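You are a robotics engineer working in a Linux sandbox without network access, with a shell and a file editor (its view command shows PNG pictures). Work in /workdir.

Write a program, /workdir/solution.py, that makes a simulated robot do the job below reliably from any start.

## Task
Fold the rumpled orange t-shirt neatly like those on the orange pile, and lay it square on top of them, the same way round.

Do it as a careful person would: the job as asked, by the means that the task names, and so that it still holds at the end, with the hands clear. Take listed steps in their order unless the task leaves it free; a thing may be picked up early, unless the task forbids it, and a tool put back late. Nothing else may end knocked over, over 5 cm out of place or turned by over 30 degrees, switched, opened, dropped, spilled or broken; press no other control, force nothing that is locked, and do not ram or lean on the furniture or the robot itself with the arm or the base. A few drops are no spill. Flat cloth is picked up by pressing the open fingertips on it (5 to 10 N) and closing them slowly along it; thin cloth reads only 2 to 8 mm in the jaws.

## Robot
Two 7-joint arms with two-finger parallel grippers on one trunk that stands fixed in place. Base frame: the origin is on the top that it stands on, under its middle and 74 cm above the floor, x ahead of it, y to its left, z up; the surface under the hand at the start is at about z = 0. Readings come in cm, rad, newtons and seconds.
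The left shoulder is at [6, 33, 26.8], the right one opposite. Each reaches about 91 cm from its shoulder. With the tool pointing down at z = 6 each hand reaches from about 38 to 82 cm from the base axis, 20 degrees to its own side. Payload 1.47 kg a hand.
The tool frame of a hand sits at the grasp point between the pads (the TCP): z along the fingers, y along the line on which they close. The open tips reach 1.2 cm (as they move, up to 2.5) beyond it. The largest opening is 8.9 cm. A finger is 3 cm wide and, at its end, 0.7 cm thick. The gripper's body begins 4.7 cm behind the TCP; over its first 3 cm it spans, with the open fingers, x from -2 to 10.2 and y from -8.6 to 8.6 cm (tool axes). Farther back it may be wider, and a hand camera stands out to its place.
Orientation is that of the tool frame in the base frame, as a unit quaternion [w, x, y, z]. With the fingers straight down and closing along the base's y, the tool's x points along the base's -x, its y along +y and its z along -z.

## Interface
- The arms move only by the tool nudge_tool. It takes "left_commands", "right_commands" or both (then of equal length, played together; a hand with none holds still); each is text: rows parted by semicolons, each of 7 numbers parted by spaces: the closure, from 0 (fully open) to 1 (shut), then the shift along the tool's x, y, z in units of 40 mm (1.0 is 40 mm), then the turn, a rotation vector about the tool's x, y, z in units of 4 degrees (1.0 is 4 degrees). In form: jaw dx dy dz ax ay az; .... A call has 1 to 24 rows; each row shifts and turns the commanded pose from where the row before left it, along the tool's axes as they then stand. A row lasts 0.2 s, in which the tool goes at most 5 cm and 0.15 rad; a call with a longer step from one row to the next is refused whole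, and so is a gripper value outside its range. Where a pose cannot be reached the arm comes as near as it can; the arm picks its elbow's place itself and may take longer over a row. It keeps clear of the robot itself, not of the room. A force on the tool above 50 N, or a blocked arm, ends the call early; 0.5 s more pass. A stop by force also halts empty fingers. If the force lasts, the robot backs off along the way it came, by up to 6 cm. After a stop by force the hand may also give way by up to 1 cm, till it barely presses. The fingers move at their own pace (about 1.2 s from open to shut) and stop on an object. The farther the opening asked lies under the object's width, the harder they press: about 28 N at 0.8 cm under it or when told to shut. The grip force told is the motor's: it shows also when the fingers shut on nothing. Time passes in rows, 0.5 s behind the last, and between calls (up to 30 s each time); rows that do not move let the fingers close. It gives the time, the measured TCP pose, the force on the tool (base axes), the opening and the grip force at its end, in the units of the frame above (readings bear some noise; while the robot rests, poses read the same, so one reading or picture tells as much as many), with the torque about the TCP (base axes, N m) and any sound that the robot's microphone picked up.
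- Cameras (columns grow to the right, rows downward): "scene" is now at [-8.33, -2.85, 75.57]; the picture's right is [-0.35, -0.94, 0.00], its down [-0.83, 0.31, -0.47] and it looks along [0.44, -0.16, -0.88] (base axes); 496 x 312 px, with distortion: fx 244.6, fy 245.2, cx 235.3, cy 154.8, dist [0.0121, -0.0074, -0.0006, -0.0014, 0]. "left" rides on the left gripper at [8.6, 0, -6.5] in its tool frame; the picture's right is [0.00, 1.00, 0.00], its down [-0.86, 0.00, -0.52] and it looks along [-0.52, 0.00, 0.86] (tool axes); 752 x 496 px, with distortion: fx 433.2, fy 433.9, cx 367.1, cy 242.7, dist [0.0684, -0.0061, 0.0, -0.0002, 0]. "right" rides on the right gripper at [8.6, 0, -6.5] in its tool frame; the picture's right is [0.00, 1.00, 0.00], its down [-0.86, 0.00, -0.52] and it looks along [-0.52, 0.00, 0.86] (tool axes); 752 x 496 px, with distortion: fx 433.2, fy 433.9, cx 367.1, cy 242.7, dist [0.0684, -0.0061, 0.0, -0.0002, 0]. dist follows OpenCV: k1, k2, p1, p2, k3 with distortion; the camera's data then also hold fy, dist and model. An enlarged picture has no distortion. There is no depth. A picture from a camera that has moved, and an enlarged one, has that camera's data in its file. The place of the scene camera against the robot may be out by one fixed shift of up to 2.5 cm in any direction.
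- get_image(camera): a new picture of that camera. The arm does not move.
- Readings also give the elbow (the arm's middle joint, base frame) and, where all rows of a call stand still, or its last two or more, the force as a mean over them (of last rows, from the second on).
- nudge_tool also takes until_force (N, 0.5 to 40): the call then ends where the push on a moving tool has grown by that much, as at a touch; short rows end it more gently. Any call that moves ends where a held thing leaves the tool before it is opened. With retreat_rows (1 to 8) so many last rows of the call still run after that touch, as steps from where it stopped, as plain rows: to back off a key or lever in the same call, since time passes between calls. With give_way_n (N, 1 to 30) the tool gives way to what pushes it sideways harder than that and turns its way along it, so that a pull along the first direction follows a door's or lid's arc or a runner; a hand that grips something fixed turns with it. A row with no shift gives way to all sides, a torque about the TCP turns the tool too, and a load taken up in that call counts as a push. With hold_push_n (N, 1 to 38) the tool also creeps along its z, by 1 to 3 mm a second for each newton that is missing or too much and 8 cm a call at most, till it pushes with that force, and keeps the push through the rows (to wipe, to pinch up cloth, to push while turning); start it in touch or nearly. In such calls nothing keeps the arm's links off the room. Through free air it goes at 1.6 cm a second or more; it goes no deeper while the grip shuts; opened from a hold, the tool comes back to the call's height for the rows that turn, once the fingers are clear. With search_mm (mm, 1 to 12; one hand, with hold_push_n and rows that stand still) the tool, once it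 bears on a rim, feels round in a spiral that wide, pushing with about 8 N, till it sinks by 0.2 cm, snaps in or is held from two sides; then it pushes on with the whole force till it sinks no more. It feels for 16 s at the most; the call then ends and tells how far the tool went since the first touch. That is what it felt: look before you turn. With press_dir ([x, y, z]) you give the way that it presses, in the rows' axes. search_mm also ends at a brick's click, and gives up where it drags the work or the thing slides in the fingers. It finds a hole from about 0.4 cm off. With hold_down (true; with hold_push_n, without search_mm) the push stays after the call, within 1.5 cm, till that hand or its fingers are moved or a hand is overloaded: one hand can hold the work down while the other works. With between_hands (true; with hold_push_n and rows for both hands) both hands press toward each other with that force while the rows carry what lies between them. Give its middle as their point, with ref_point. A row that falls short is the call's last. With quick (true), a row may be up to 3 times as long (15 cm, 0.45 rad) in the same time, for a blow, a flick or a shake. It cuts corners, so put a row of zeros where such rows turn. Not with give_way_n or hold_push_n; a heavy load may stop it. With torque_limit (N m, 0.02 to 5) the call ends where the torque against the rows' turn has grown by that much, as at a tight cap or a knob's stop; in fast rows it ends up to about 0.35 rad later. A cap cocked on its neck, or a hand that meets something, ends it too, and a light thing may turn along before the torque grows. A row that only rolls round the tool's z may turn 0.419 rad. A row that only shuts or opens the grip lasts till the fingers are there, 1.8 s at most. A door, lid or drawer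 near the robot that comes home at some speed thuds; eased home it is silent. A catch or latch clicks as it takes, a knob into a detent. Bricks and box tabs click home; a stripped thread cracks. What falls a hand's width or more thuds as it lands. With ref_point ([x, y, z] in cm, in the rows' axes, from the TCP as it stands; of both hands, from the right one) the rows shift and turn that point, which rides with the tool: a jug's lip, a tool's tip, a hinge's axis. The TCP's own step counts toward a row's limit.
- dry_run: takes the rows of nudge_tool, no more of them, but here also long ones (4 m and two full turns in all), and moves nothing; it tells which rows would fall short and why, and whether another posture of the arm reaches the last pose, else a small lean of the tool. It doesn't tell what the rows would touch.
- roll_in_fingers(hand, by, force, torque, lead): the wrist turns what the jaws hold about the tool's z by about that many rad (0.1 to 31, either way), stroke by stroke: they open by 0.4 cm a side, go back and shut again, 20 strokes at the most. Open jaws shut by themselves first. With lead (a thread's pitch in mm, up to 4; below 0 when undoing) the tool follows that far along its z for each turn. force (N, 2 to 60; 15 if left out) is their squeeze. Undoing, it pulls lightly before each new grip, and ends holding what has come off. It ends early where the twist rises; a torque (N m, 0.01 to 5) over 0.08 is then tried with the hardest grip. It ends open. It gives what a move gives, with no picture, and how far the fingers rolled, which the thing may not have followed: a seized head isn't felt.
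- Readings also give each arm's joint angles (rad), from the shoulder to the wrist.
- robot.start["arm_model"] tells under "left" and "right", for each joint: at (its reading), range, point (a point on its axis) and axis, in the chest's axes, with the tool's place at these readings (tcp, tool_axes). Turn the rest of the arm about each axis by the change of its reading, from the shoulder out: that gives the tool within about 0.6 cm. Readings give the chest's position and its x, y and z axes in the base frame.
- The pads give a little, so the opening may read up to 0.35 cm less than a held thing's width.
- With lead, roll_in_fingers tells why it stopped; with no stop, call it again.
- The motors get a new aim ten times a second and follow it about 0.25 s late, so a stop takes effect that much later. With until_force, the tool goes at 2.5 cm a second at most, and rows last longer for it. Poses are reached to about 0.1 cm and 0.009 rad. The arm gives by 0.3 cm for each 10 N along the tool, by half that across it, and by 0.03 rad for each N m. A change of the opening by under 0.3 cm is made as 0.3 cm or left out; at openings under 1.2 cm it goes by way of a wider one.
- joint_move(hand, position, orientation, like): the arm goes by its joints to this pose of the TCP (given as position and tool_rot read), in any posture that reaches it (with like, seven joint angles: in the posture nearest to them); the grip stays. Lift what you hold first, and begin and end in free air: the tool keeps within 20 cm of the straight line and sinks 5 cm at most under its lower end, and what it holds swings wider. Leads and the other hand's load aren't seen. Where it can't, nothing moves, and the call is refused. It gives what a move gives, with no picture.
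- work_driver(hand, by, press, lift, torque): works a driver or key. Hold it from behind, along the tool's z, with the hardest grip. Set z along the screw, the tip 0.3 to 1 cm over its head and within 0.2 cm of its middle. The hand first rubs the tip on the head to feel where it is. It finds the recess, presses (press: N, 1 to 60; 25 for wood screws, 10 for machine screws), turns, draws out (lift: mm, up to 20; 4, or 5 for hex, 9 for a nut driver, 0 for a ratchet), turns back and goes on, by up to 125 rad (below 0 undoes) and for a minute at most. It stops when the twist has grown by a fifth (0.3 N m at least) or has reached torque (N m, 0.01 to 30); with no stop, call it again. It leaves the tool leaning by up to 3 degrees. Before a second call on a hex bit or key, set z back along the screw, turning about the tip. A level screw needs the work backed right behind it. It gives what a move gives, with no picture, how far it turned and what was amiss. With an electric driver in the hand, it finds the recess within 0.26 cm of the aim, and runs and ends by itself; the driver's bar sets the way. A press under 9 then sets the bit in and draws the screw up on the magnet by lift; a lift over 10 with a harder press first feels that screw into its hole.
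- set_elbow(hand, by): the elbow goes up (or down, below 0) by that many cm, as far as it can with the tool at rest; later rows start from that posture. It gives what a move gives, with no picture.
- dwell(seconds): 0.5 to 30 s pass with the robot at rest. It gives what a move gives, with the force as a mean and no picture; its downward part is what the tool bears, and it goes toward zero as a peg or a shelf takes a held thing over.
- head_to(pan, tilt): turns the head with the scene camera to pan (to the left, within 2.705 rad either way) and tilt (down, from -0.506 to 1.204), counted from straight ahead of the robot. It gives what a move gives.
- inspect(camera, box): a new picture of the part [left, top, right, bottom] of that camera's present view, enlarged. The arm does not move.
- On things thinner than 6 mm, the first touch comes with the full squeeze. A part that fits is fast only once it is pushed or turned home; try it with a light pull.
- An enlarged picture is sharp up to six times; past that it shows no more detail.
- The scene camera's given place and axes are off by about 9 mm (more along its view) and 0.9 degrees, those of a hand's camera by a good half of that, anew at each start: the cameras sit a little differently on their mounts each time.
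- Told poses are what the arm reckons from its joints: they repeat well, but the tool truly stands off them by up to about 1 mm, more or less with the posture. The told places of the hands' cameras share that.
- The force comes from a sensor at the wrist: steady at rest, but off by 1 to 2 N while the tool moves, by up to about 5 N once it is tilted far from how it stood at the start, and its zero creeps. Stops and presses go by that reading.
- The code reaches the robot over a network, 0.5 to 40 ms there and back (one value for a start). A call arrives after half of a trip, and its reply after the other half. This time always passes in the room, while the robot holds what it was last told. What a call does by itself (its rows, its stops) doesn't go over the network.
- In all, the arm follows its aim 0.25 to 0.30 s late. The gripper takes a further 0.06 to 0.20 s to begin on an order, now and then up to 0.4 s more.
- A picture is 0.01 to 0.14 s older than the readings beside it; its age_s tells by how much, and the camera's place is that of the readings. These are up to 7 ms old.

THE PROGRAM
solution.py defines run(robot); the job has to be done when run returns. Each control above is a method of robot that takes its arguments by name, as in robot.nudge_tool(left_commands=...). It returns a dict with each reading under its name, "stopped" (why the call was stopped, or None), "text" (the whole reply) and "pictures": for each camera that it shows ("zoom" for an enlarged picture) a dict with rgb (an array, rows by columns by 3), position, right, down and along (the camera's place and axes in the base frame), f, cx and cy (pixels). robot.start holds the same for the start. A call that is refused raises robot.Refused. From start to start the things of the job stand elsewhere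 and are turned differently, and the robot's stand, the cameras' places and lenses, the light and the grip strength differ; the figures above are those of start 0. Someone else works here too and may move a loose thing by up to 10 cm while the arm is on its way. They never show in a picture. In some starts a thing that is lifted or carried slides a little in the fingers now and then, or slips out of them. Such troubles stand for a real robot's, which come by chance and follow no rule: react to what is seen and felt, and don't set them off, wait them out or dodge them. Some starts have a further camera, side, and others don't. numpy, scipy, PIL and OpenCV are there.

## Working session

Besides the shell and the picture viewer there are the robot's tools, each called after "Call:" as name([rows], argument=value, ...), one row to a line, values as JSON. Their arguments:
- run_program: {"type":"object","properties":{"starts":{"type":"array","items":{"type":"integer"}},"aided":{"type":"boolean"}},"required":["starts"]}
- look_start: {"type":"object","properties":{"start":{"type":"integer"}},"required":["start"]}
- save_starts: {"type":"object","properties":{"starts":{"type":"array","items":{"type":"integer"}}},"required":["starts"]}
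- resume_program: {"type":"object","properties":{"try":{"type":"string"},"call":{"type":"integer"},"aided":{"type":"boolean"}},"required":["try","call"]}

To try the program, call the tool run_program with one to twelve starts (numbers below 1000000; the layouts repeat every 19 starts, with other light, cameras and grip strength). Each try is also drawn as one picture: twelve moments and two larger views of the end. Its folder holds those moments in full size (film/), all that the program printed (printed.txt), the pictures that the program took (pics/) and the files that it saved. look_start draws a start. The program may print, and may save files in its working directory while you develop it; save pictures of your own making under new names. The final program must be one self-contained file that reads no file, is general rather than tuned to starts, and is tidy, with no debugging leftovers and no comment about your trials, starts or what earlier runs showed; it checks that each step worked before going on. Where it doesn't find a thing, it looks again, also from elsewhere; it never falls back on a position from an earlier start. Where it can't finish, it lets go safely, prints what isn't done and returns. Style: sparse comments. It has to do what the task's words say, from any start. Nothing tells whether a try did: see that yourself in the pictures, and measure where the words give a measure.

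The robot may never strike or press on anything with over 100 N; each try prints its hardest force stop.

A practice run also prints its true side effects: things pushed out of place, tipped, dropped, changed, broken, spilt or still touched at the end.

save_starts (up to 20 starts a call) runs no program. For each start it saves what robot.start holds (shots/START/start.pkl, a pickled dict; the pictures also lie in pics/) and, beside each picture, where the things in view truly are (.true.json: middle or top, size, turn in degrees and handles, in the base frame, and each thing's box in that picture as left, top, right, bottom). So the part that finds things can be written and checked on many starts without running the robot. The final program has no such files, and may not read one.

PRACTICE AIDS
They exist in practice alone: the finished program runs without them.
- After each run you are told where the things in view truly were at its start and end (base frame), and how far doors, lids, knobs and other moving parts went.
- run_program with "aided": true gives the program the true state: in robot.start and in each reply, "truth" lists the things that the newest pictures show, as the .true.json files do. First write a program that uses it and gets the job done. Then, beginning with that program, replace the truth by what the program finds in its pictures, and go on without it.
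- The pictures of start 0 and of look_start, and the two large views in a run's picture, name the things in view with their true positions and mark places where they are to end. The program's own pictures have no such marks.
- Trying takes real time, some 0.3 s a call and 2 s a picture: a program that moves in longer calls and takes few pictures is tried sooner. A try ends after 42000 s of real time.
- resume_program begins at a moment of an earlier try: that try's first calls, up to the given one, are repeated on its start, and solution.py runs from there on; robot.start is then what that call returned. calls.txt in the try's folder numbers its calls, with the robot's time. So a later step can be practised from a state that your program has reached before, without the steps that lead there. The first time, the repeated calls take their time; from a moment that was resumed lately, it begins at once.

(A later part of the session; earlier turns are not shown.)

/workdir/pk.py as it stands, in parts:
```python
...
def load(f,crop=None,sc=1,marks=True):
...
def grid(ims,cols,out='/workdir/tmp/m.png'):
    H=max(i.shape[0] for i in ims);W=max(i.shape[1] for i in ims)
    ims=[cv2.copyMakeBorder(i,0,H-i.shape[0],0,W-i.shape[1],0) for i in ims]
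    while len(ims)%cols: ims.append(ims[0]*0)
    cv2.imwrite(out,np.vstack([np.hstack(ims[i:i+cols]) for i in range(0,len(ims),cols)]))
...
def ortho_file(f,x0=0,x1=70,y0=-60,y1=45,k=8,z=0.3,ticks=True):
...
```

View /workdir/tmp/m.png

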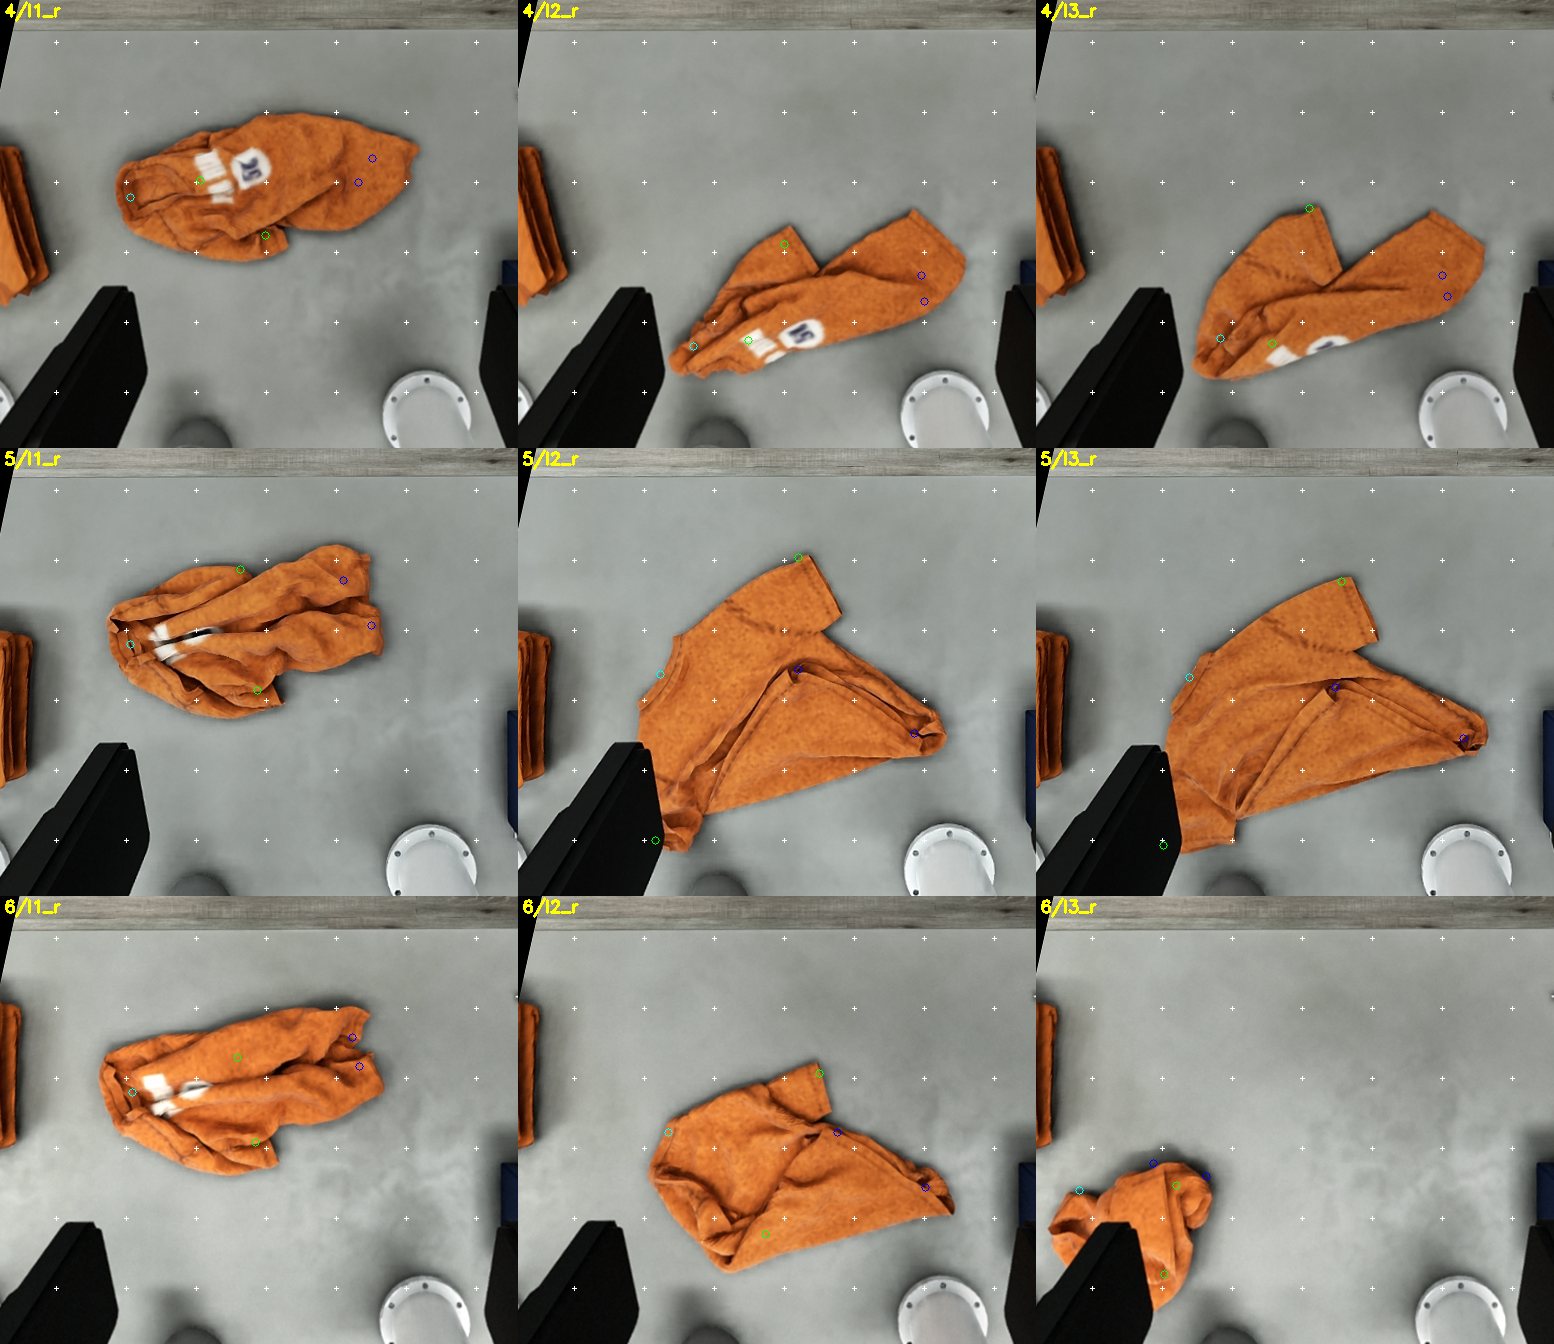

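View /workdir/tmp/m2.png

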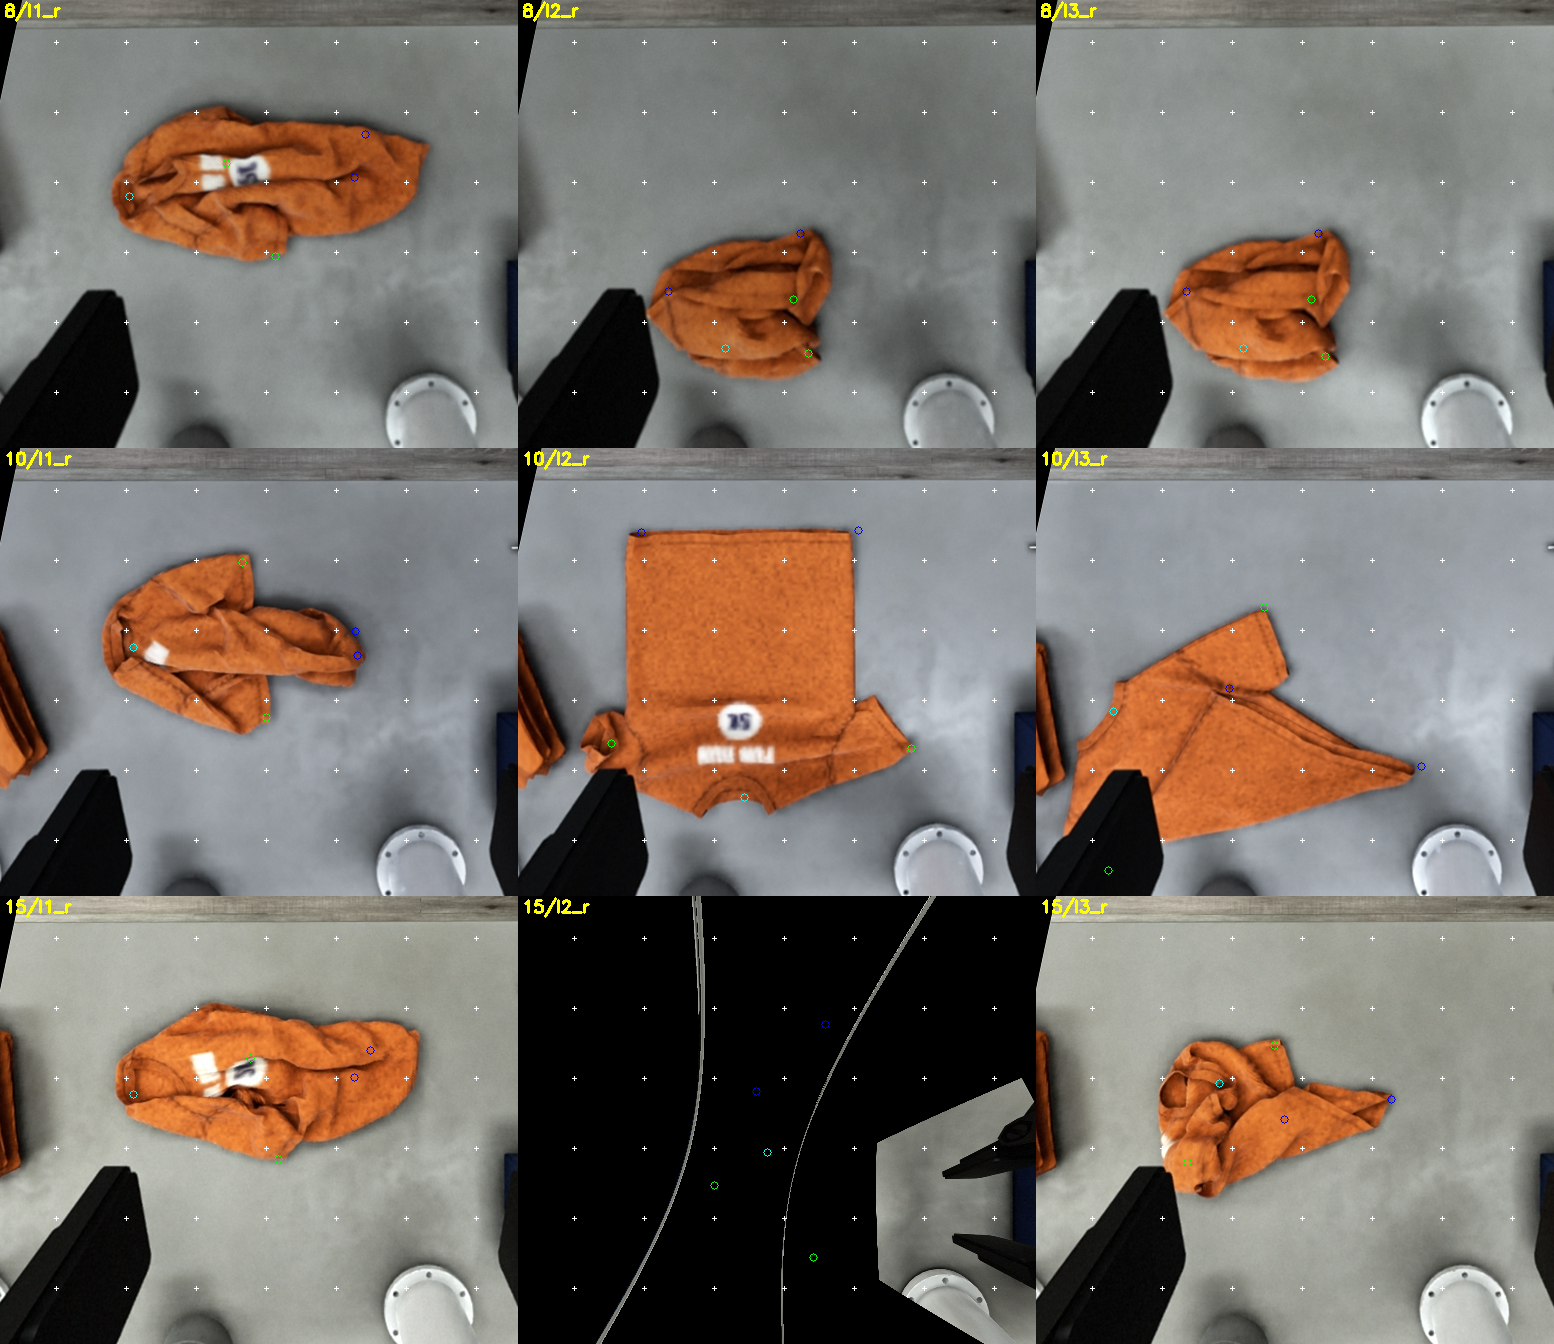

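```bash
cd /workdir; python -c "
import pk
ims=[pk.ortho_file(f'runs/008_start10/{n}.pkl',x0=8,x1=60,y0=-34,y1=24,k=15) for n in ('l2_r','l2_l')]
pk.grid(ims,2)
import pickle,numpy as np,glob
for s in (4,5,6,8,10,15):
  for n in ('s0_r','l1_r','l2_held_right','l2_r','l3_held_right','l3_r'):
    st=pickle.load(open(f'runs/008_start{s}/{n}.pkl','rb'))['state']
    print(s,n,st['right_joint angles'],st['right_elbow'],'|',st['left_joint angles'],st['left_elbow'])
"; cat runs/008_start5/calls.txt | cut -c1-150
```

```text
4 s0_r [0.421, -0.412, 0.124, 1.85, -0.108, 1.431, 0.545] [-0.6, -35.28, 55.69] | [0.19, -0.581, -0.113, 2.061, 0.098, 1.47, -0.433] [-5.39, 35.78, 54.2]
4 l1_r [0.538, -0.304, -0.073, 1.639, -0.161, 1.525, 0.449] [2.99, -35.21, 56.31] | [0.232, -0.457, -0.01, 1.908, 0.175, 1.4, -0.309] [-2.01, 34.9, 55.43]
4 l2_held_right [0.19, -0.251, 0.009, 1.566, 0.003, 1.826, 1.766] [3.8, -33.4, 56.49] | [0.456, 0.147, 0.309, 1.138, -0.038, 1.852, -0.831] [13.61, 27.51, 55.09]
4 l2_r [0.487, -0.297, -0.038, 1.641, -0.14, 1.518, 0.433] [2.91, -34.9, 56.41] | [0.826, -0.515, -0.403, 1.904, -0.084, 1.388, -0.084] [0.6, 41.89, 54.7]
4 l3_held_right [0.058, -0.246, 0.105, 1.557, 0.035, 1.833, 1.731] [3.91, -32.61, 56.51] | [0.866, 0.138, -0.183, 1.147, 0.03, 1.848, -0.888] [12.62, 26.71, 55.1]
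4 l3_r [0.407, -0.293, 0.03, 1.635, -0.12, 1.522, 0.421] [2.79, -34.2, 56.41] | [1.388, -0.728, -0.675, 1.895, -0.428, 1.478, 0.204] [6.2, 49.8, 51.42]
5 s0_r [0.428, -0.415, 0.12, 1.857, -0.115, 1.424, 0.546] [-0.7, -35.39, 55.7] | [0.244, -0.585, -0.148, 2.061, 0.072, 1.468, -0.408] [-5.27, 36.61, 54.09]
5 l1_r [0.506, -0.307, -0.049, 1.646, -0.15, 1.518, 0.44] [2.69, -35.11, 56.29] | [0.283, -0.454, -0.047, 1.902, 0.157, 1.401, -0.295] [-1.69, 35.49, 55.4]
5 l2_held_right [0.761, -0.326, -0.555, 1.555, -0.175, 1.864, -1.386] [4.19, -38.6, 55.99] | [0.419, -0.017, 0.169, 1.309, 0.0, 1.843, -0.981] [9.9, 30.31, 56.21]
5 l2_r [0.202, -0.305, 0.171, 1.644, -0.058, 1.51, 0.374] [2.01, -32.89, 56.3] | [1.028, -0.565, -0.525, 1.897, -0.19, 1.408, 0.003] [2.1, 44.49, 54.0]
5 l3_held_right [-0.274, -0.271, 0.175, 1.567, 0.051, 1.84, 1.478] [3.51, -31.39, 56.39] | [1.108, -0.047, -0.518, 1.344, -0.028, 1.84, -0.99] [9.71, 31.29, 56.29]
5 l3_r [0.262, -0.302, 0.122, 1.644, -0.07, 1.513, 0.379] [2.21, -33.4, 56.3] | [1.101, -0.59, -0.56, 1.897, -0.234, 1.415, 0.042] [2.79, 45.51, 53.59]
6 s0_r [0.85, -0.417, -0.18, 1.847, -0.265, 1.459, 0.674] [2.0, -39.0, 55.68] | [0.351, -0.6, -0.215, 2.066, 0.026, 1.464, -0.361] [-5.19, 38.29, 53.91]
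6 l1_r [0.962, -0.328, -0.372, 1.628, -0.293, 1.557, 0.559] [4.79, -38.02, 56.1] | [0.401, -0.454, -0.131, 1.899, 0.108, 1.4, -0.253] [-1.19, 36.8, 55.4]
6 l2_held_right [0.674, -0.208, -0.34, 1.506, -0.086, 1.85, 1.883] [6.09, -35.11, 56.51] | [0.639, 0.154, 0.129, 1.114, -0.024, 1.857, -0.841] [13.3, 26.71, 55.0]
6 l2_r [1.033, -0.342, -0.426, 1.635, -0.321, 1.562, 0.576] [5.1, -38.69, 55.99] | [0.796, -0.504, -0.387, 1.901, -0.066, 1.391, -0.098] [0.51, 41.49, 54.79]
6 l3_held_right [0.532, -0.291, -0.393, 1.56, -0.119, 1.85, 1.693] [3.79, -36.6, 56.29] | [0.822, -0.017, -0.232, 1.307, -0.002, 1.847, -0.981] [10.01, 30.39, 56.19]
6 l3_r [0.904, -0.323, -0.339, 1.634, -0.269, 1.546, 0.541] [4.5, -37.7, 56.2] | [1.433, -0.73, -0.698, 1.876, -0.45, 1.496, 0.22] [7.09, 49.81, 51.31]
8 s0_r [0.393, -0.417, 0.145, 1.855, -0.101, 1.424, 0.538] [-0.91, -35.0, 55.7] | [0.365, -0.599, -0.222, 2.063, 0.017, 1.464, -0.353] [-5.09, 38.49, 53.89]
8 l1_r [0.452, -0.291, -0.009, 1.625, -0.134, 1.531, 0.426] [3.01, -34.52, 56.39] | [0.393, -0.454, -0.126, 1.899, 0.115, 1.393, -0.251] [-1.29, 36.7, 55.41]
8 l2_held_right [0.679, -0.257, -0.342, 1.557, -0.037, 1.819, -1.262] [5.02, -35.99, 56.4] | [0.496, 0.129, 0.274, 1.166, 0.017, 1.796, -0.829] [13.09, 27.6, 55.22]
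8 l2_r [0.127, -0.307, 0.246, 1.637, -0.049, 1.515, 0.358] [1.89, -32.2, 56.31] | [0.681, -0.463, -0.293, 1.862, -0.028, 1.417, -0.134] [0.3, 39.6, 55.29]
8 l3_held_right [0.429, -0.197, -0.009, 1.52, -0.084, 1.847, -1.194] [5.49, -33.31, 56.61] | [0.885, 0.215, -0.03, 1.073, -0.086, 1.855, -0.768] [13.3, 24.3, 54.29]
8 l3_r [-0.103, -0.333, 0.394, 1.644, 0.038, 1.511, 0.295] [1.19, -30.5, 56.1] | [1.058, -0.574, -0.543, 1.901, -0.202, 1.407, 0.016] [2.38, 44.89, 53.8]
10 s0_r [0.644, -0.41, -0.031, 1.852, -0.197, 1.44, 0.614] [0.59, -37.2, 55.81] | [0.19, -0.579, -0.113, 2.056, 0.096, 1.475, -0.431] [-5.42, 35.82, 54.21]
10 l1_r [0.791, -0.316, -0.258, 1.639, -0.237, 1.534, 0.503] [4.0, -37.02, 56.21] | [0.232, -0.452, -0.016, 1.899, 0.18, 1.405, -0.311] [-1.8, 34.91, 55.49]
10 l2_held_right [1.107, -0.436, -0.766, 1.548, -0.312, 1.902, -1.281] [5.19, -42.59, 55.01] | [0.325, -0.044, 0.225, 1.342, 0.014, 1.845, -1.019] [9.31, 30.7, 56.3]
10 l2_r [1.862, 0.824, -2.316, 1.578, 0.749, 1.792, -0.243] [4.2, -13.6, 49.3] | [0.737, -0.494, -0.351, 1.899, -0.038, 1.391, -0.119] [0.2, 40.71, 54.9]
10 l3_held_right [1.304, 0.756, -2.29, 1.504, 0.637, 2.089, 0.782] [14.41, -17.08, 50.49] | [0.812, -0.112, -0.293, 1.415, -0.031, 1.836, -1.059] [8.3, 32.81, 56.5]
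10 l3_r [2.208, 0.607, -2.33, 1.621, 0.475, 1.62, -0.045] [0.9, -19.71, 52.89] | [1.377, -0.709, -0.675, 1.883, -0.41, 1.478, 0.194] [6.09, 49.31, 51.71]
15 s0_r [0.773, -0.412, -0.122, 1.848, -0.241, 1.454, 0.654] [1.49, -38.3, 55.72] | [0.199, -0.585, -0.119, 2.065, 0.091, 1.47, -0.426] [-5.52, 35.98, 54.09]
15 l1_r [0.901, -0.325, -0.333, 1.634, -0.272, 1.546, 0.536] [4.52, -37.71, 56.21] | [0.241, -0.456, -0.021, 1.904, 0.176, 1.396, -0.304] [-1.9, 35.11, 55.4]
15 l2_held_right [1.29, -0.408, -0.778, 1.534, -0.291, 1.899, -1.124] [7.28, -41.89, 55.2] | [0.382, 0.112, 0.347, 1.173, -0.033, 1.861, -0.857] [12.89, 28.3, 55.41]
15 l2_r [0.857, -0.831, -0.759, 3.018, -0.653, 1.138, -0.834] [-3.69, -49.8, 49.39] | [0.565, -0.117, 0.682, 2.66, -0.55, 0.534, 0.15] [4.7, 29.91, 56.4]
15 l3_held_right [1.278, -0.436, -0.785, 1.539, -0.321, 1.906, -1.134] [6.9, -42.71, 54.9] | [0.443, 0.07, 0.227, 1.223, -0.01, 1.85, -0.899] [12.01, 28.9, 55.7]
15 l3_r [0.668, -0.312, -0.166, 1.646, -0.201, 1.527, 0.482] [3.3, -36.22, 56.29] | [0.401, -0.457, -0.127, 1.899, 0.108, 1.396, -0.251] [-1.31, 36.81, 55.4]
1 2.8 s nudge_tool
2 2.8 s get_image
3 2.8 s get_image
4 4.5 s nudge_tool
5 12.7 s nudge_tool
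6 15.8 s nudge_tool
7 19.8 s nudge_tool
8 21.9 s nudge_tool
9 21.9 s get_image
10 21.9 s get_image
11 24.0 s nudge_tool
12 32.9 s nudge_tool
13 35.2 s nudge_tool
14 38.6 s nudge_tool
15 38.6 s get_image
16 38.6 s get_image
17 44.7 s nudge_tool
18 47.0 s nudge_tool
19 47.0 s get_image
20 47.0 s get_image
21 49.2 s nudge_tool
22 57.9 s nudge_tool
23 60.4 s nudge_tool
24 63.1 s nudge_tool
25 63.2 s get_image
26 63.2 s get_image
27 69.0 s nudge_tool
28 71.0 s nudge_tool
29 71.0 s get_image
30 71.1 s get_image
```

View /workdir/tmp/m.png

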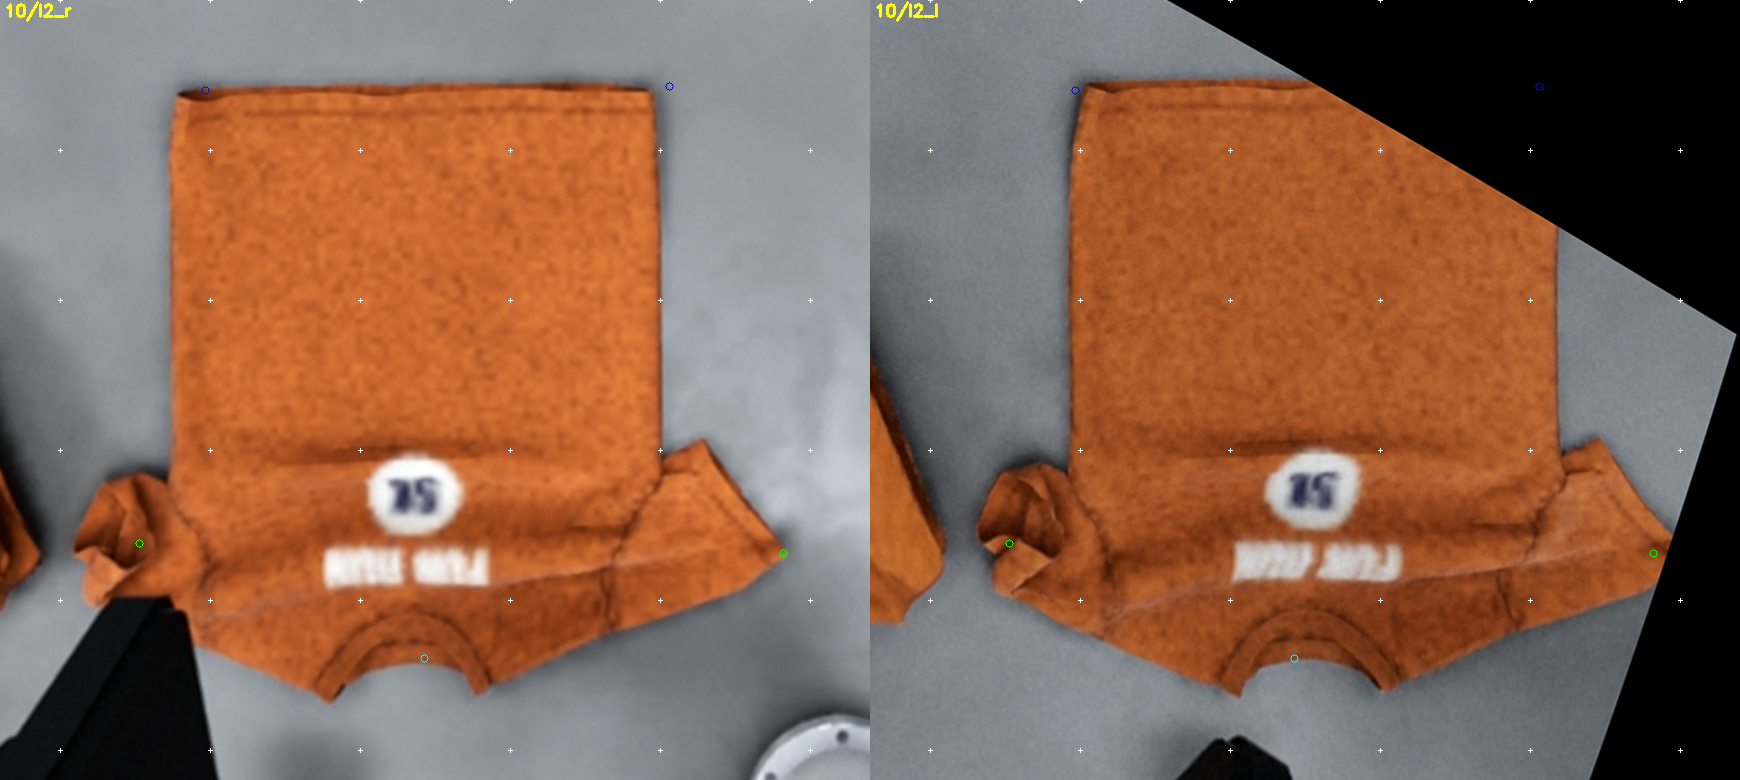

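View /workdir/runs/008_start15/film.png

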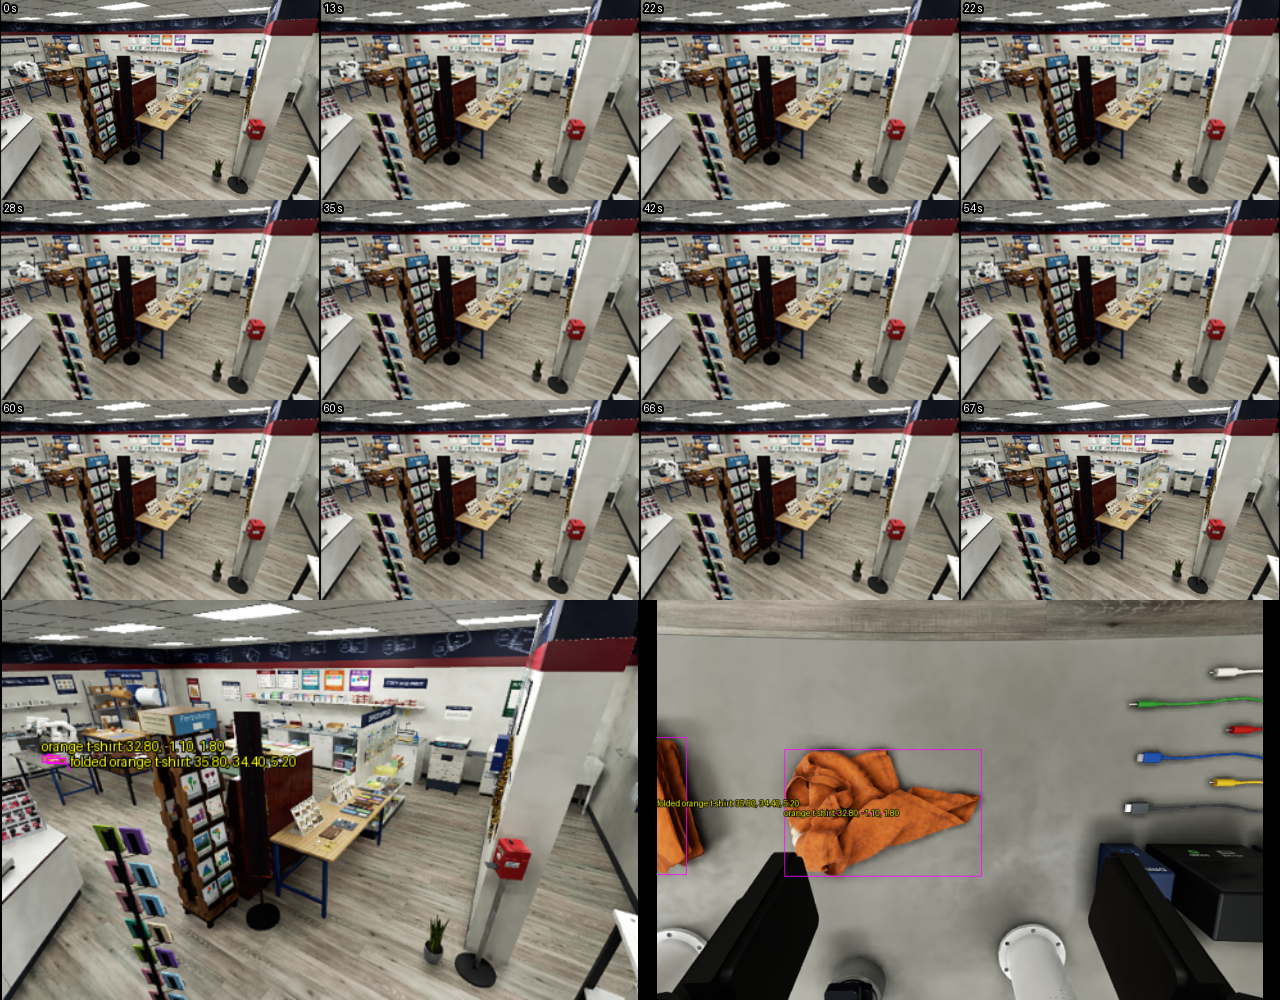

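```bash
mkdir -p /workdir/sim; cd /workdir
cat > sim/jit.py <<'E'
"""Tiny Python-subset -> x86-64 compiler (ints and float4), for the local cloth simulator only."""
import ast, ctypes, inspect, mmap, struct, textwrap
import numpy as np

class Arena:
    def __init__(s, size=96 << 20):
        s.buf = np.zeros(size, np.uint8); s.top = (-s.buf.ctypes.data) % 64; s.arr = {}; s.const = {}; s.macros = {}; s.pool = {}; s.keep = []
    def alloc(s, n):
        o = s.top; s.top += (n + 63) // 64 * 64; assert s.top < len(s.buf); return o
    def new(s, name, kind, *shape):
        n = int(np.prod(shape)) * (4 if kind == 'v' else 1); o = s.alloc(n * 4)
        a = s.buf[o:o + n * 4].view(np.int32 if kind == 'i' else np.float32).reshape(shape + ((4,) if kind == 'v' else ()))
        s.arr[name] = (kind, o, shape); setattr(s, name, a); return a
    def vconst(s, v):
        b = np.broadcast_to(np.asarray(v, np.float32), 4).tobytes() if not isinstance(v, bytes) else v
        if b not in s.pool:
            o = s.alloc(16); s.buf[o:o + 16] = np.frombuffer(b, np.uint8); s.pool[b] = o
        return ('m', s.pool[b], None, 0)
    def macro(s, f):
        s.macros[f.__name__] = ast.parse(textwrap.dedent(inspect.getsource(f))).body[0].body
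    def jit(s, f):
        code = Comp(s, ast.parse(textwrap.dedent(inspect.getsource(f))).body[0].body).code
        m = mmap.mmap(-1, len(code) + 64, prot=7); m.write(bytes(code)); s.keep.append(m)
        fn = ctypes.CFUNCTYPE(None, ctypes.c_void_p)(ctypes.addressof(ctypes.c_char.from_buffer(m))); base = s.buf.ctypes.data
        return lambda: fn(base)

IT = [0, 1, 2, 6, 7]; IV = [3, 8, 9, 10, 11, 12, 13, 14, 15]
class Comp:
    def __init__(s, A, body):
        s.A = A; s.code = bytearray(); s.type = {}; s.loc = {}; s.use = {}; s.labels = []; s.fix = []; s.loops = []; s.n = 0
        body = s.expand(body); s.scan(body, 1)
        iv, vv = list(IV), list(range(8, 32))
        for name in sorted(s.type, key=lambda k: -s.use.get(k, 0)):
            free = iv if s.type[name] == 'i' else vv
            s.loc[name] = free.pop(0) if free else ('m', A.alloc(16), None, 0)
        s.b(0x53, 0x55, 0x41, 0x54, 0x41, 0x55, 0x41, 0x56, 0x41, 0x57, 0x48, 0x89, 0xFD)
        s.end = s.label(); s.block(body); s.here(s.end)
        s.b(0x41, 0x5F, 0x41, 0x5E, 0x41, 0x5D, 0x41, 0x5C, 0x5D, 0x5B, 0xC3)
        for at, l in s.fix: s.code[at:at + 4] = struct.pack('<i', s.labels[l] - at - 4)
    def expand(s, body):
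        import copy
        out = []
        for st in body:
            st = copy.deepcopy(st)
            if isinstance(st, ast.Expr) and isinstance(st.value, ast.Call): out += s.expand(s.A.macros[st.value.func.id]); continue
            for k in ('body', 'orelse'):
                if hasattr(st, k): setattr(st, k, s.expand(getattr(st, k)))
            out.append(st)
        return out
    def count(s, e, w):
        for n in ast.walk(e):
            if isinstance(n, ast.Name): s.use[n.id] = s.use.get(n.id, 0) + w
    def scan(s, body, w):
        for st in body:
            if isinstance(st, ast.Assign):
                t = st.targets[0]
                if isinstance(t, ast.Name):
                    k = s.ty(st.value); assert s.type.setdefault(t.id, k) == k, t.id
                s.count(st, w)
            elif isinstance(st, ast.For):
                s.n += 1; st.stop = '_e%d' % s.n; s.type[st.target.id] = s.type[st.stop] = 'i'
                s.use[st.stop] = w * 2; s.count(st.target, w * 12); s.scan(st.body, w * 5)
            elif isinstance(st, ast.While): s.count(st.test, w * 3); s.scan(st.body, w * 3)
            elif isinstance(st, ast.If): s.count(st.test, w); s.scan(st.body, w * .7); s.scan(st.orelse, w * .7)
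            else: s.count(st, w)
    def cval(s, e):
        if isinstance(e, ast.Constant): return e.value
        if isinstance(e, ast.Name) and e.id in s.A.const and e.id not in s.type: return s.A.const[e.id]
        if isinstance(e, ast.UnaryOp) and isinstance(e.op, ast.USub):
            v = s.cval(e.operand); return None if v is None or isinstance(v, tuple) else -v
        if isinstance(e, ast.BinOp):
            a, b = s.cval(e.left), s.cval(e.right)
            if isinstance(a, (int, float)) and isinstance(b, (int, float)):
                return eval(compile(ast.fix_missing_locations(ast.Expression(ast.BinOp(ast.Constant(a), e.op, ast.Constant(b)))), '', 'eval'))
    def ty(s, e):
        c = s.cval(e)
        if c is not None: return 'i' if isinstance(c, int) else 'v'
        if isinstance(e, ast.Name): return s.type[e.id]
        if isinstance(e, ast.Subscript): return 'i' if s.A.arr[e.value.id][0] == 'i' else 'v'
        if isinstance(e, ast.BinOp): return 'i' if s.ty(e.left) == s.ty(e.right) == 'i' else 'v'
        if isinstance(e, ast.UnaryOp): return s.ty(e.operand)
        if isinstance(e, ast.Call): return 'i' if e.func.id == 'int' else 'v'
        return 'v'
    def b(s, *x): s.code += bytes(x)
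    def label(s): s.labels.append(None); return len(s.labels) - 1
    def here(s, l): s.labels[l] = len(s.code)
    def jump(s, l, cc=None):
        s.b(0xE9) if cc is None else s.b(0x0F, 0x80 + cc)
        s.fix.append((len(s.code), l)); s.b(0, 0, 0, 0)
    def modrm(s, r, m):
        if isinstance(m, int): s.b(0xC0 | (r & 7) << 3 | m & 7)
        else:
            _, d, ix, sc = m
            s.b(0x85 | (r & 7) << 3) if ix is None else s.b(0x84 | (r & 7) << 3, sc << 6 | (ix & 7) << 3 | 5)
            s.code += struct.pack('<i', d)
    def gp(s, op, r, m, w=1):
        x, bb = (0, m >> 3) if isinstance(m, int) else ((m[2] or 0) >> 3, 0)
        s.b(0x40 | w << 3 | (r >> 3) << 2 | x << 1 | bb, *op); s.modrm(r, m)
    def ev(s, op, r, v, m, mm=1, pp=0, w=0, imm=None):
        x, bb = (m >> 4 & 1, m >> 3 & 1) if isinstance(m, int) else ((m[2] or 0) >> 3, 0)
        s.b(0x62, (~(r >> 3) & 1) << 7 | (~x & 1) << 6 | (~bb & 1) << 5 | (~(r >> 4) & 1) << 4 | mm, w << 7 | (~v & 15) << 3 | 4 | pp, (~(v >> 4) & 1) << 3, op)
        s.modrm(r, m)
        if imm is not None: s.b(imm)
    def ireg(s, e, d, own=False):
        o = s.gi(e, d)
        if isinstance(o, int) and (not own or o == IT[d]): return o
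        s.imov(IT[d], o); return IT[d]
    def imov(s, r, o):
        if not isinstance(o, int) and o[0] == 'c': s.gp([0xC7], 0, r); s.code += struct.pack('<i', o[1])
        elif o != r: s.gp([0x8B], r, o)
    def gi(s, e, d):
        c = s.cval(e)
        if c is not None: assert isinstance(c, int); return ('c', c)
        if isinstance(e, ast.Name): assert s.type[e.id] == 'i', e.id; return s.loc[e.id]
        if isinstance(e, ast.Subscript): s.gp([0x63], IT[d], s.addr(e, d)); return IT[d]
        if isinstance(e, ast.Call):
            s.ev(0x2C, IT[d], 0, s.vreg(e.args[0], 5, d), pp=2, w=1); return IT[d]
        if isinstance(e, ast.UnaryOp): r = s.ireg(e.operand, d, True); s.gp([0xF7], 3, r); return r
        r = s.ireg(e.left, d, True); o = s.gi(e.right, d + 1); k = type(e.op)
        if k in (ast.LShift, ast.RShift): s.gp([0xC1], 4 if k is ast.LShift else 7, r); s.b(o[1]); return r
        if not isinstance(o, int) and o[0] == 'c': s.imov(IT[d + 1], o); o = IT[d + 1]
        s.gp({ast.Add: [3], ast.Sub: [0x2B], ast.Mult: [0x0F, 0xAF], ast.BitAnd: [0x23], ast.BitOr: [0x0B], ast.BitXor: [0x33]}[k], r, o); return r
    def addr(s, e, d):
        kind, off, shape = s.A.arr[e.value.id]; size = 16 if kind == 'v' else 4; ix = e.slice; mul = 1
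        if isinstance(ix, ast.Tuple):
            c = s.cval(ix.elts[1])
            if c is not None: off += c * size; mul = shape[1]; ix = ix.elts[0]
            else: ix = ast.BinOp(ast.BinOp(ix.elts[0], ast.Mult(), ast.Constant(shape[1])), ast.Add(), ix.elts[1])
        c = s.cval(ix)
        if c is not None: return ('m', off + c * size * mul, None, 0)
        r = s.ireg(ix, d); step = size * mul
        if step in (4, 8): return ('m', off, r, 2 if step == 4 else 3)
        if step & (step - 1) == 0: s.imov(IT[d], r); s.gp([0xC1], 4, IT[d]); s.b(step.bit_length() - 1)
        else: s.gp([0x69], IT[d], r); s.code += struct.pack('<i', step)
        return ('m', off, IT[d], 0)
    def vreg(s, e, t, d):
        o = s.gv(e, t, d)
        if isinstance(o, int): return o
        s.ev(0x10, t, 0, o); return t
    def perm(s, t, o, imm): s.ev(4, t, 0, o, mm=3, pp=1, imm=imm)
    def hsum(s, t):
        s.perm(t + 1, t, 0xB1); s.ev(0x58, t, t, t + 1); s.perm(t + 1, t, 0x4E); s.ev(0x58, t, t, t + 1); return t
    def gv(s, e, t, d):
        assert t < 8, 'expression too deep'
        c = s.cval(e)
        if c is not None: return s.A.vconst(c)
        if s.ty(e) == 'i':
            r = s.ireg(e, d); s.ev(0x57, t, t, t); s.ev(0x2A, t, t, r, pp=2, w=1); s.perm(t, t, 0); return t
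        if isinstance(e, ast.Name): return s.loc[e.id]
        if isinstance(e, ast.Subscript):
            m = s.addr(e, d)
            if s.A.arr[e.value.id][0] == 'v': return m
            s.ev(0x18, t, 0, m, mm=2, pp=1); return t
        if isinstance(e, ast.Attribute): s.perm(t, s.gv(e.value, t, d), 0x55 * 'xyzw'.index(e.attr)); return t
        if isinstance(e, ast.UnaryOp): s.ev(0x57, t, s.vreg(e.operand, t, d), s.A.vconst(-0.0)); return t
        if isinstance(e, ast.BinOp):
            a = s.vreg(e.left, t, d); s.ev({ast.Add: 0x58, ast.Sub: 0x5C, ast.Mult: 0x59, ast.Div: 0x5E}[type(e.op)], t, a, s.gv(e.right, t + (a == t), d)); return t
        f = e.func.id
        if f == 'float': return s.gv(e.args[0], t, d)
        a = s.vreg(e.args[0], t, d)
        if f == 'sqrt': s.ev(0x51, t, 0, a); return t
        if f == 'rsqrt': s.ev(0x4E, t, 0, a, mm=2, pp=1); return t
        if f == 'floor': s.ev(8, t, 0, a, mm=3, pp=1, imm=1); return t
        if f == 'abs': s.ev(0x54, t, a, s.A.vconst(b'\xff\xff\xff\x7f' * 4)); return t
        if f == 'sign': s.ev(0x54, t, a, s.A.vconst(-0.0)); s.ev(0x56, t, t, s.A.vconst(1.0)); return t
        if f == 'sq': s.ev(0x59, t, a, a); return s.hsum(t)
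        if f in ('min', 'max', 'dot'):
            s.ev({'min': 0x5D, 'max': 0x5F, 'dot': 0x59}[f], t, a, s.gv(e.args[1], t + 1, d)); return s.hsum(t) if f == 'dot' else t
        if f == 'cross':
            assert t < 5; b = s.vreg(e.args[1], t + 1, d)
            s.perm(t + 2, b, 0xC9); s.ev(0x59, t + 2, t + 2, a); s.perm(t + 3, a, 0xC9); s.ev(0x59, t + 3, t + 3, b); s.ev(0x5C, t, t + 2, t + 3); s.perm(t, t, 0xC9); return t
        raise SyntaxError(f)
    def branch(s, e, l, when):
        if isinstance(e, ast.BoolOp):
            if isinstance(e.op, ast.Or) == when:
                for v in e.values: s.branch(v, l, when)
            else:
                skip = s.label()
                for v in e.values[:-1]: s.branch(v, skip, not when)
                s.branch(e.values[-1], l, when); s.here(skip)
            return
        if isinstance(e, ast.Call):
            a = s.vreg(e.args[0], 0, 0); s.ev(0xC2, 1, a, s.gv(e.args[1], 1, 0), imm=14); s.b(0xC5, 0xF8, 0x98, 0xC9); cc = 5
        elif s.ty(e.left) == s.ty(e.comparators[0]) == 'i':
            a = s.ireg(e.left, 0); s.gp([0x3B], a, s.ireg(e.comparators[0], 1))
            cc = {ast.Lt: 12, ast.GtE: 13, ast.LtE: 14, ast.Gt: 15, ast.Eq: 4, ast.NotEq: 5}[type(e.ops[0])]
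        else:
            a = s.vreg(e.left, 0, 0); s.ev(0x2F, a, 0, s.vreg(e.comparators[0], 1, 0))
            cc = {ast.Lt: 2, ast.GtE: 3, ast.LtE: 6, ast.Gt: 7, ast.Eq: 4, ast.NotEq: 5}[type(e.ops[0])]
        s.jump(l, cc if when else cc ^ 1)
    def assign(s, t, e):
        if isinstance(t, ast.Name):
            loc = s.loc[t.id]
            if s.type[t.id] == 'i': s.imov(loc, s.gi(e, 0)) if isinstance(loc, int) else s.gp([0x89], s.ireg(e, 0), loc)
            elif isinstance(loc, int): s.ev(0x10, loc, 0, s.gv(e, 0, 0))
            else: s.ev(0x11, s.vreg(e, 0, 0), 0, loc)
        elif s.A.arr[t.value.id][0] == 'i': r = s.ireg(e, 0); s.gp([0x89], r, s.addr(t, 1), w=0)
        else: r = s.vreg(e, 0, 0); s.ev(0x11, r, 0, s.addr(t, 0), pp=0 if s.A.arr[t.value.id][0] == 'v' else 2)
    def block(s, body):
        for st in body:
            if isinstance(st, ast.Assign): s.assign(st.targets[0], st.value)
            elif isinstance(st, ast.AugAssign): s.assign(st.target, ast.BinOp(st.target, st.op, st.value))
            elif isinstance(st, ast.If):
                if len(st.body) == 1 and isinstance(st.body[0], ast.Continue) and not st.orelse: s.branch(st.test, s.loops[-1][0], True); continue
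                no, end = s.label(), s.label(); s.branch(st.test, no, False); s.block(st.body)
                if st.orelse: s.jump(end)
                s.here(no); s.block(st.orelse); s.here(end)
            elif isinstance(st, (ast.For, ast.While)):
                top, nxt, end = s.label(), s.label(), s.label()
                if isinstance(st, ast.For):
                    a = st.iter.args; stop = ast.Name(st.stop); s.assign(stop, a[-1]); s.assign(st.target, a[0] if len(a) > 1 else ast.Constant(0))
                    test = ast.Compare(st.target, [ast.Lt()], [stop])
                else: test = st.test
                s.branch(test, end, False); s.here(top); s.loops.append((nxt, end)); s.block(st.body); s.loops.pop(); s.here(nxt)
                if isinstance(st, ast.For): s.gp([0xFF], 0, s.loc[st.target.id])
                s.branch(test, top, True); s.here(end)
            elif isinstance(st, ast.Continue): s.jump(s.loops[-1][0])
            elif isinstance(st, ast.Break): s.jump(s.loops[-1][1])
            elif isinstance(st, ast.Return): s.jump(s.end)
            elif not isinstance(st, ast.Pass): raise SyntaxError(ast.dump(st))

if __name__ == '__main__':
    A = Arena(1 << 20); rng = np.random.default_rng(0)
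    A.new('P', 'v', 10)[:, :3] = rng.normal(size=(10, 3)); A.new('Q', 'v', 10); A.new('S', 'f', 10); A.new('I', 'i', 10, 3)[:] = rng.integers(0, 10, (10, 3)); A.new('J', 'i', 10)
    @A.jit
    def k():
        for i in range(10):
            a = P[I[i, 0]]; b = P[I[i, 2]]
            Q[i] = cross(a, b - P[i]) * 2.0 + a.y * b
            S[i] = sqrt(sq(a)) + dot(a, b) - i
            J[i] = int(floor(a.x * 10.0)) + (i << 2)
            if a.x > 0.0 and i < 7 or anygt(a, b + 2.0): J[i] += 1000
    k(); a, b, P = A.P[A.I[:, 0], :3], A.P[A.I[:, 2], :3], A.P[:, :3]
    print(np.abs(A.Q[:, :3] - np.cross(a, b - P) * 2 - a[:, 1:2] * b).max(), np.abs(A.S - np.linalg.norm(a, axis=1) - (a * b).sum(1) + np.arange(10)).max())
    print(A.J - np.floor(a[:, 0] * 10) - np.arange(10) * 4 - 1000 * ((a[:, 0] > 0) & (np.arange(10) < 7) | (a > b + 2).any(1)))
E
python sim/jit.py
```

```text
1.1920929e-07 9.5367431640625e-07
[0. 0. 0. 0. 0. 0. 0. 0. 0. 0.]
```

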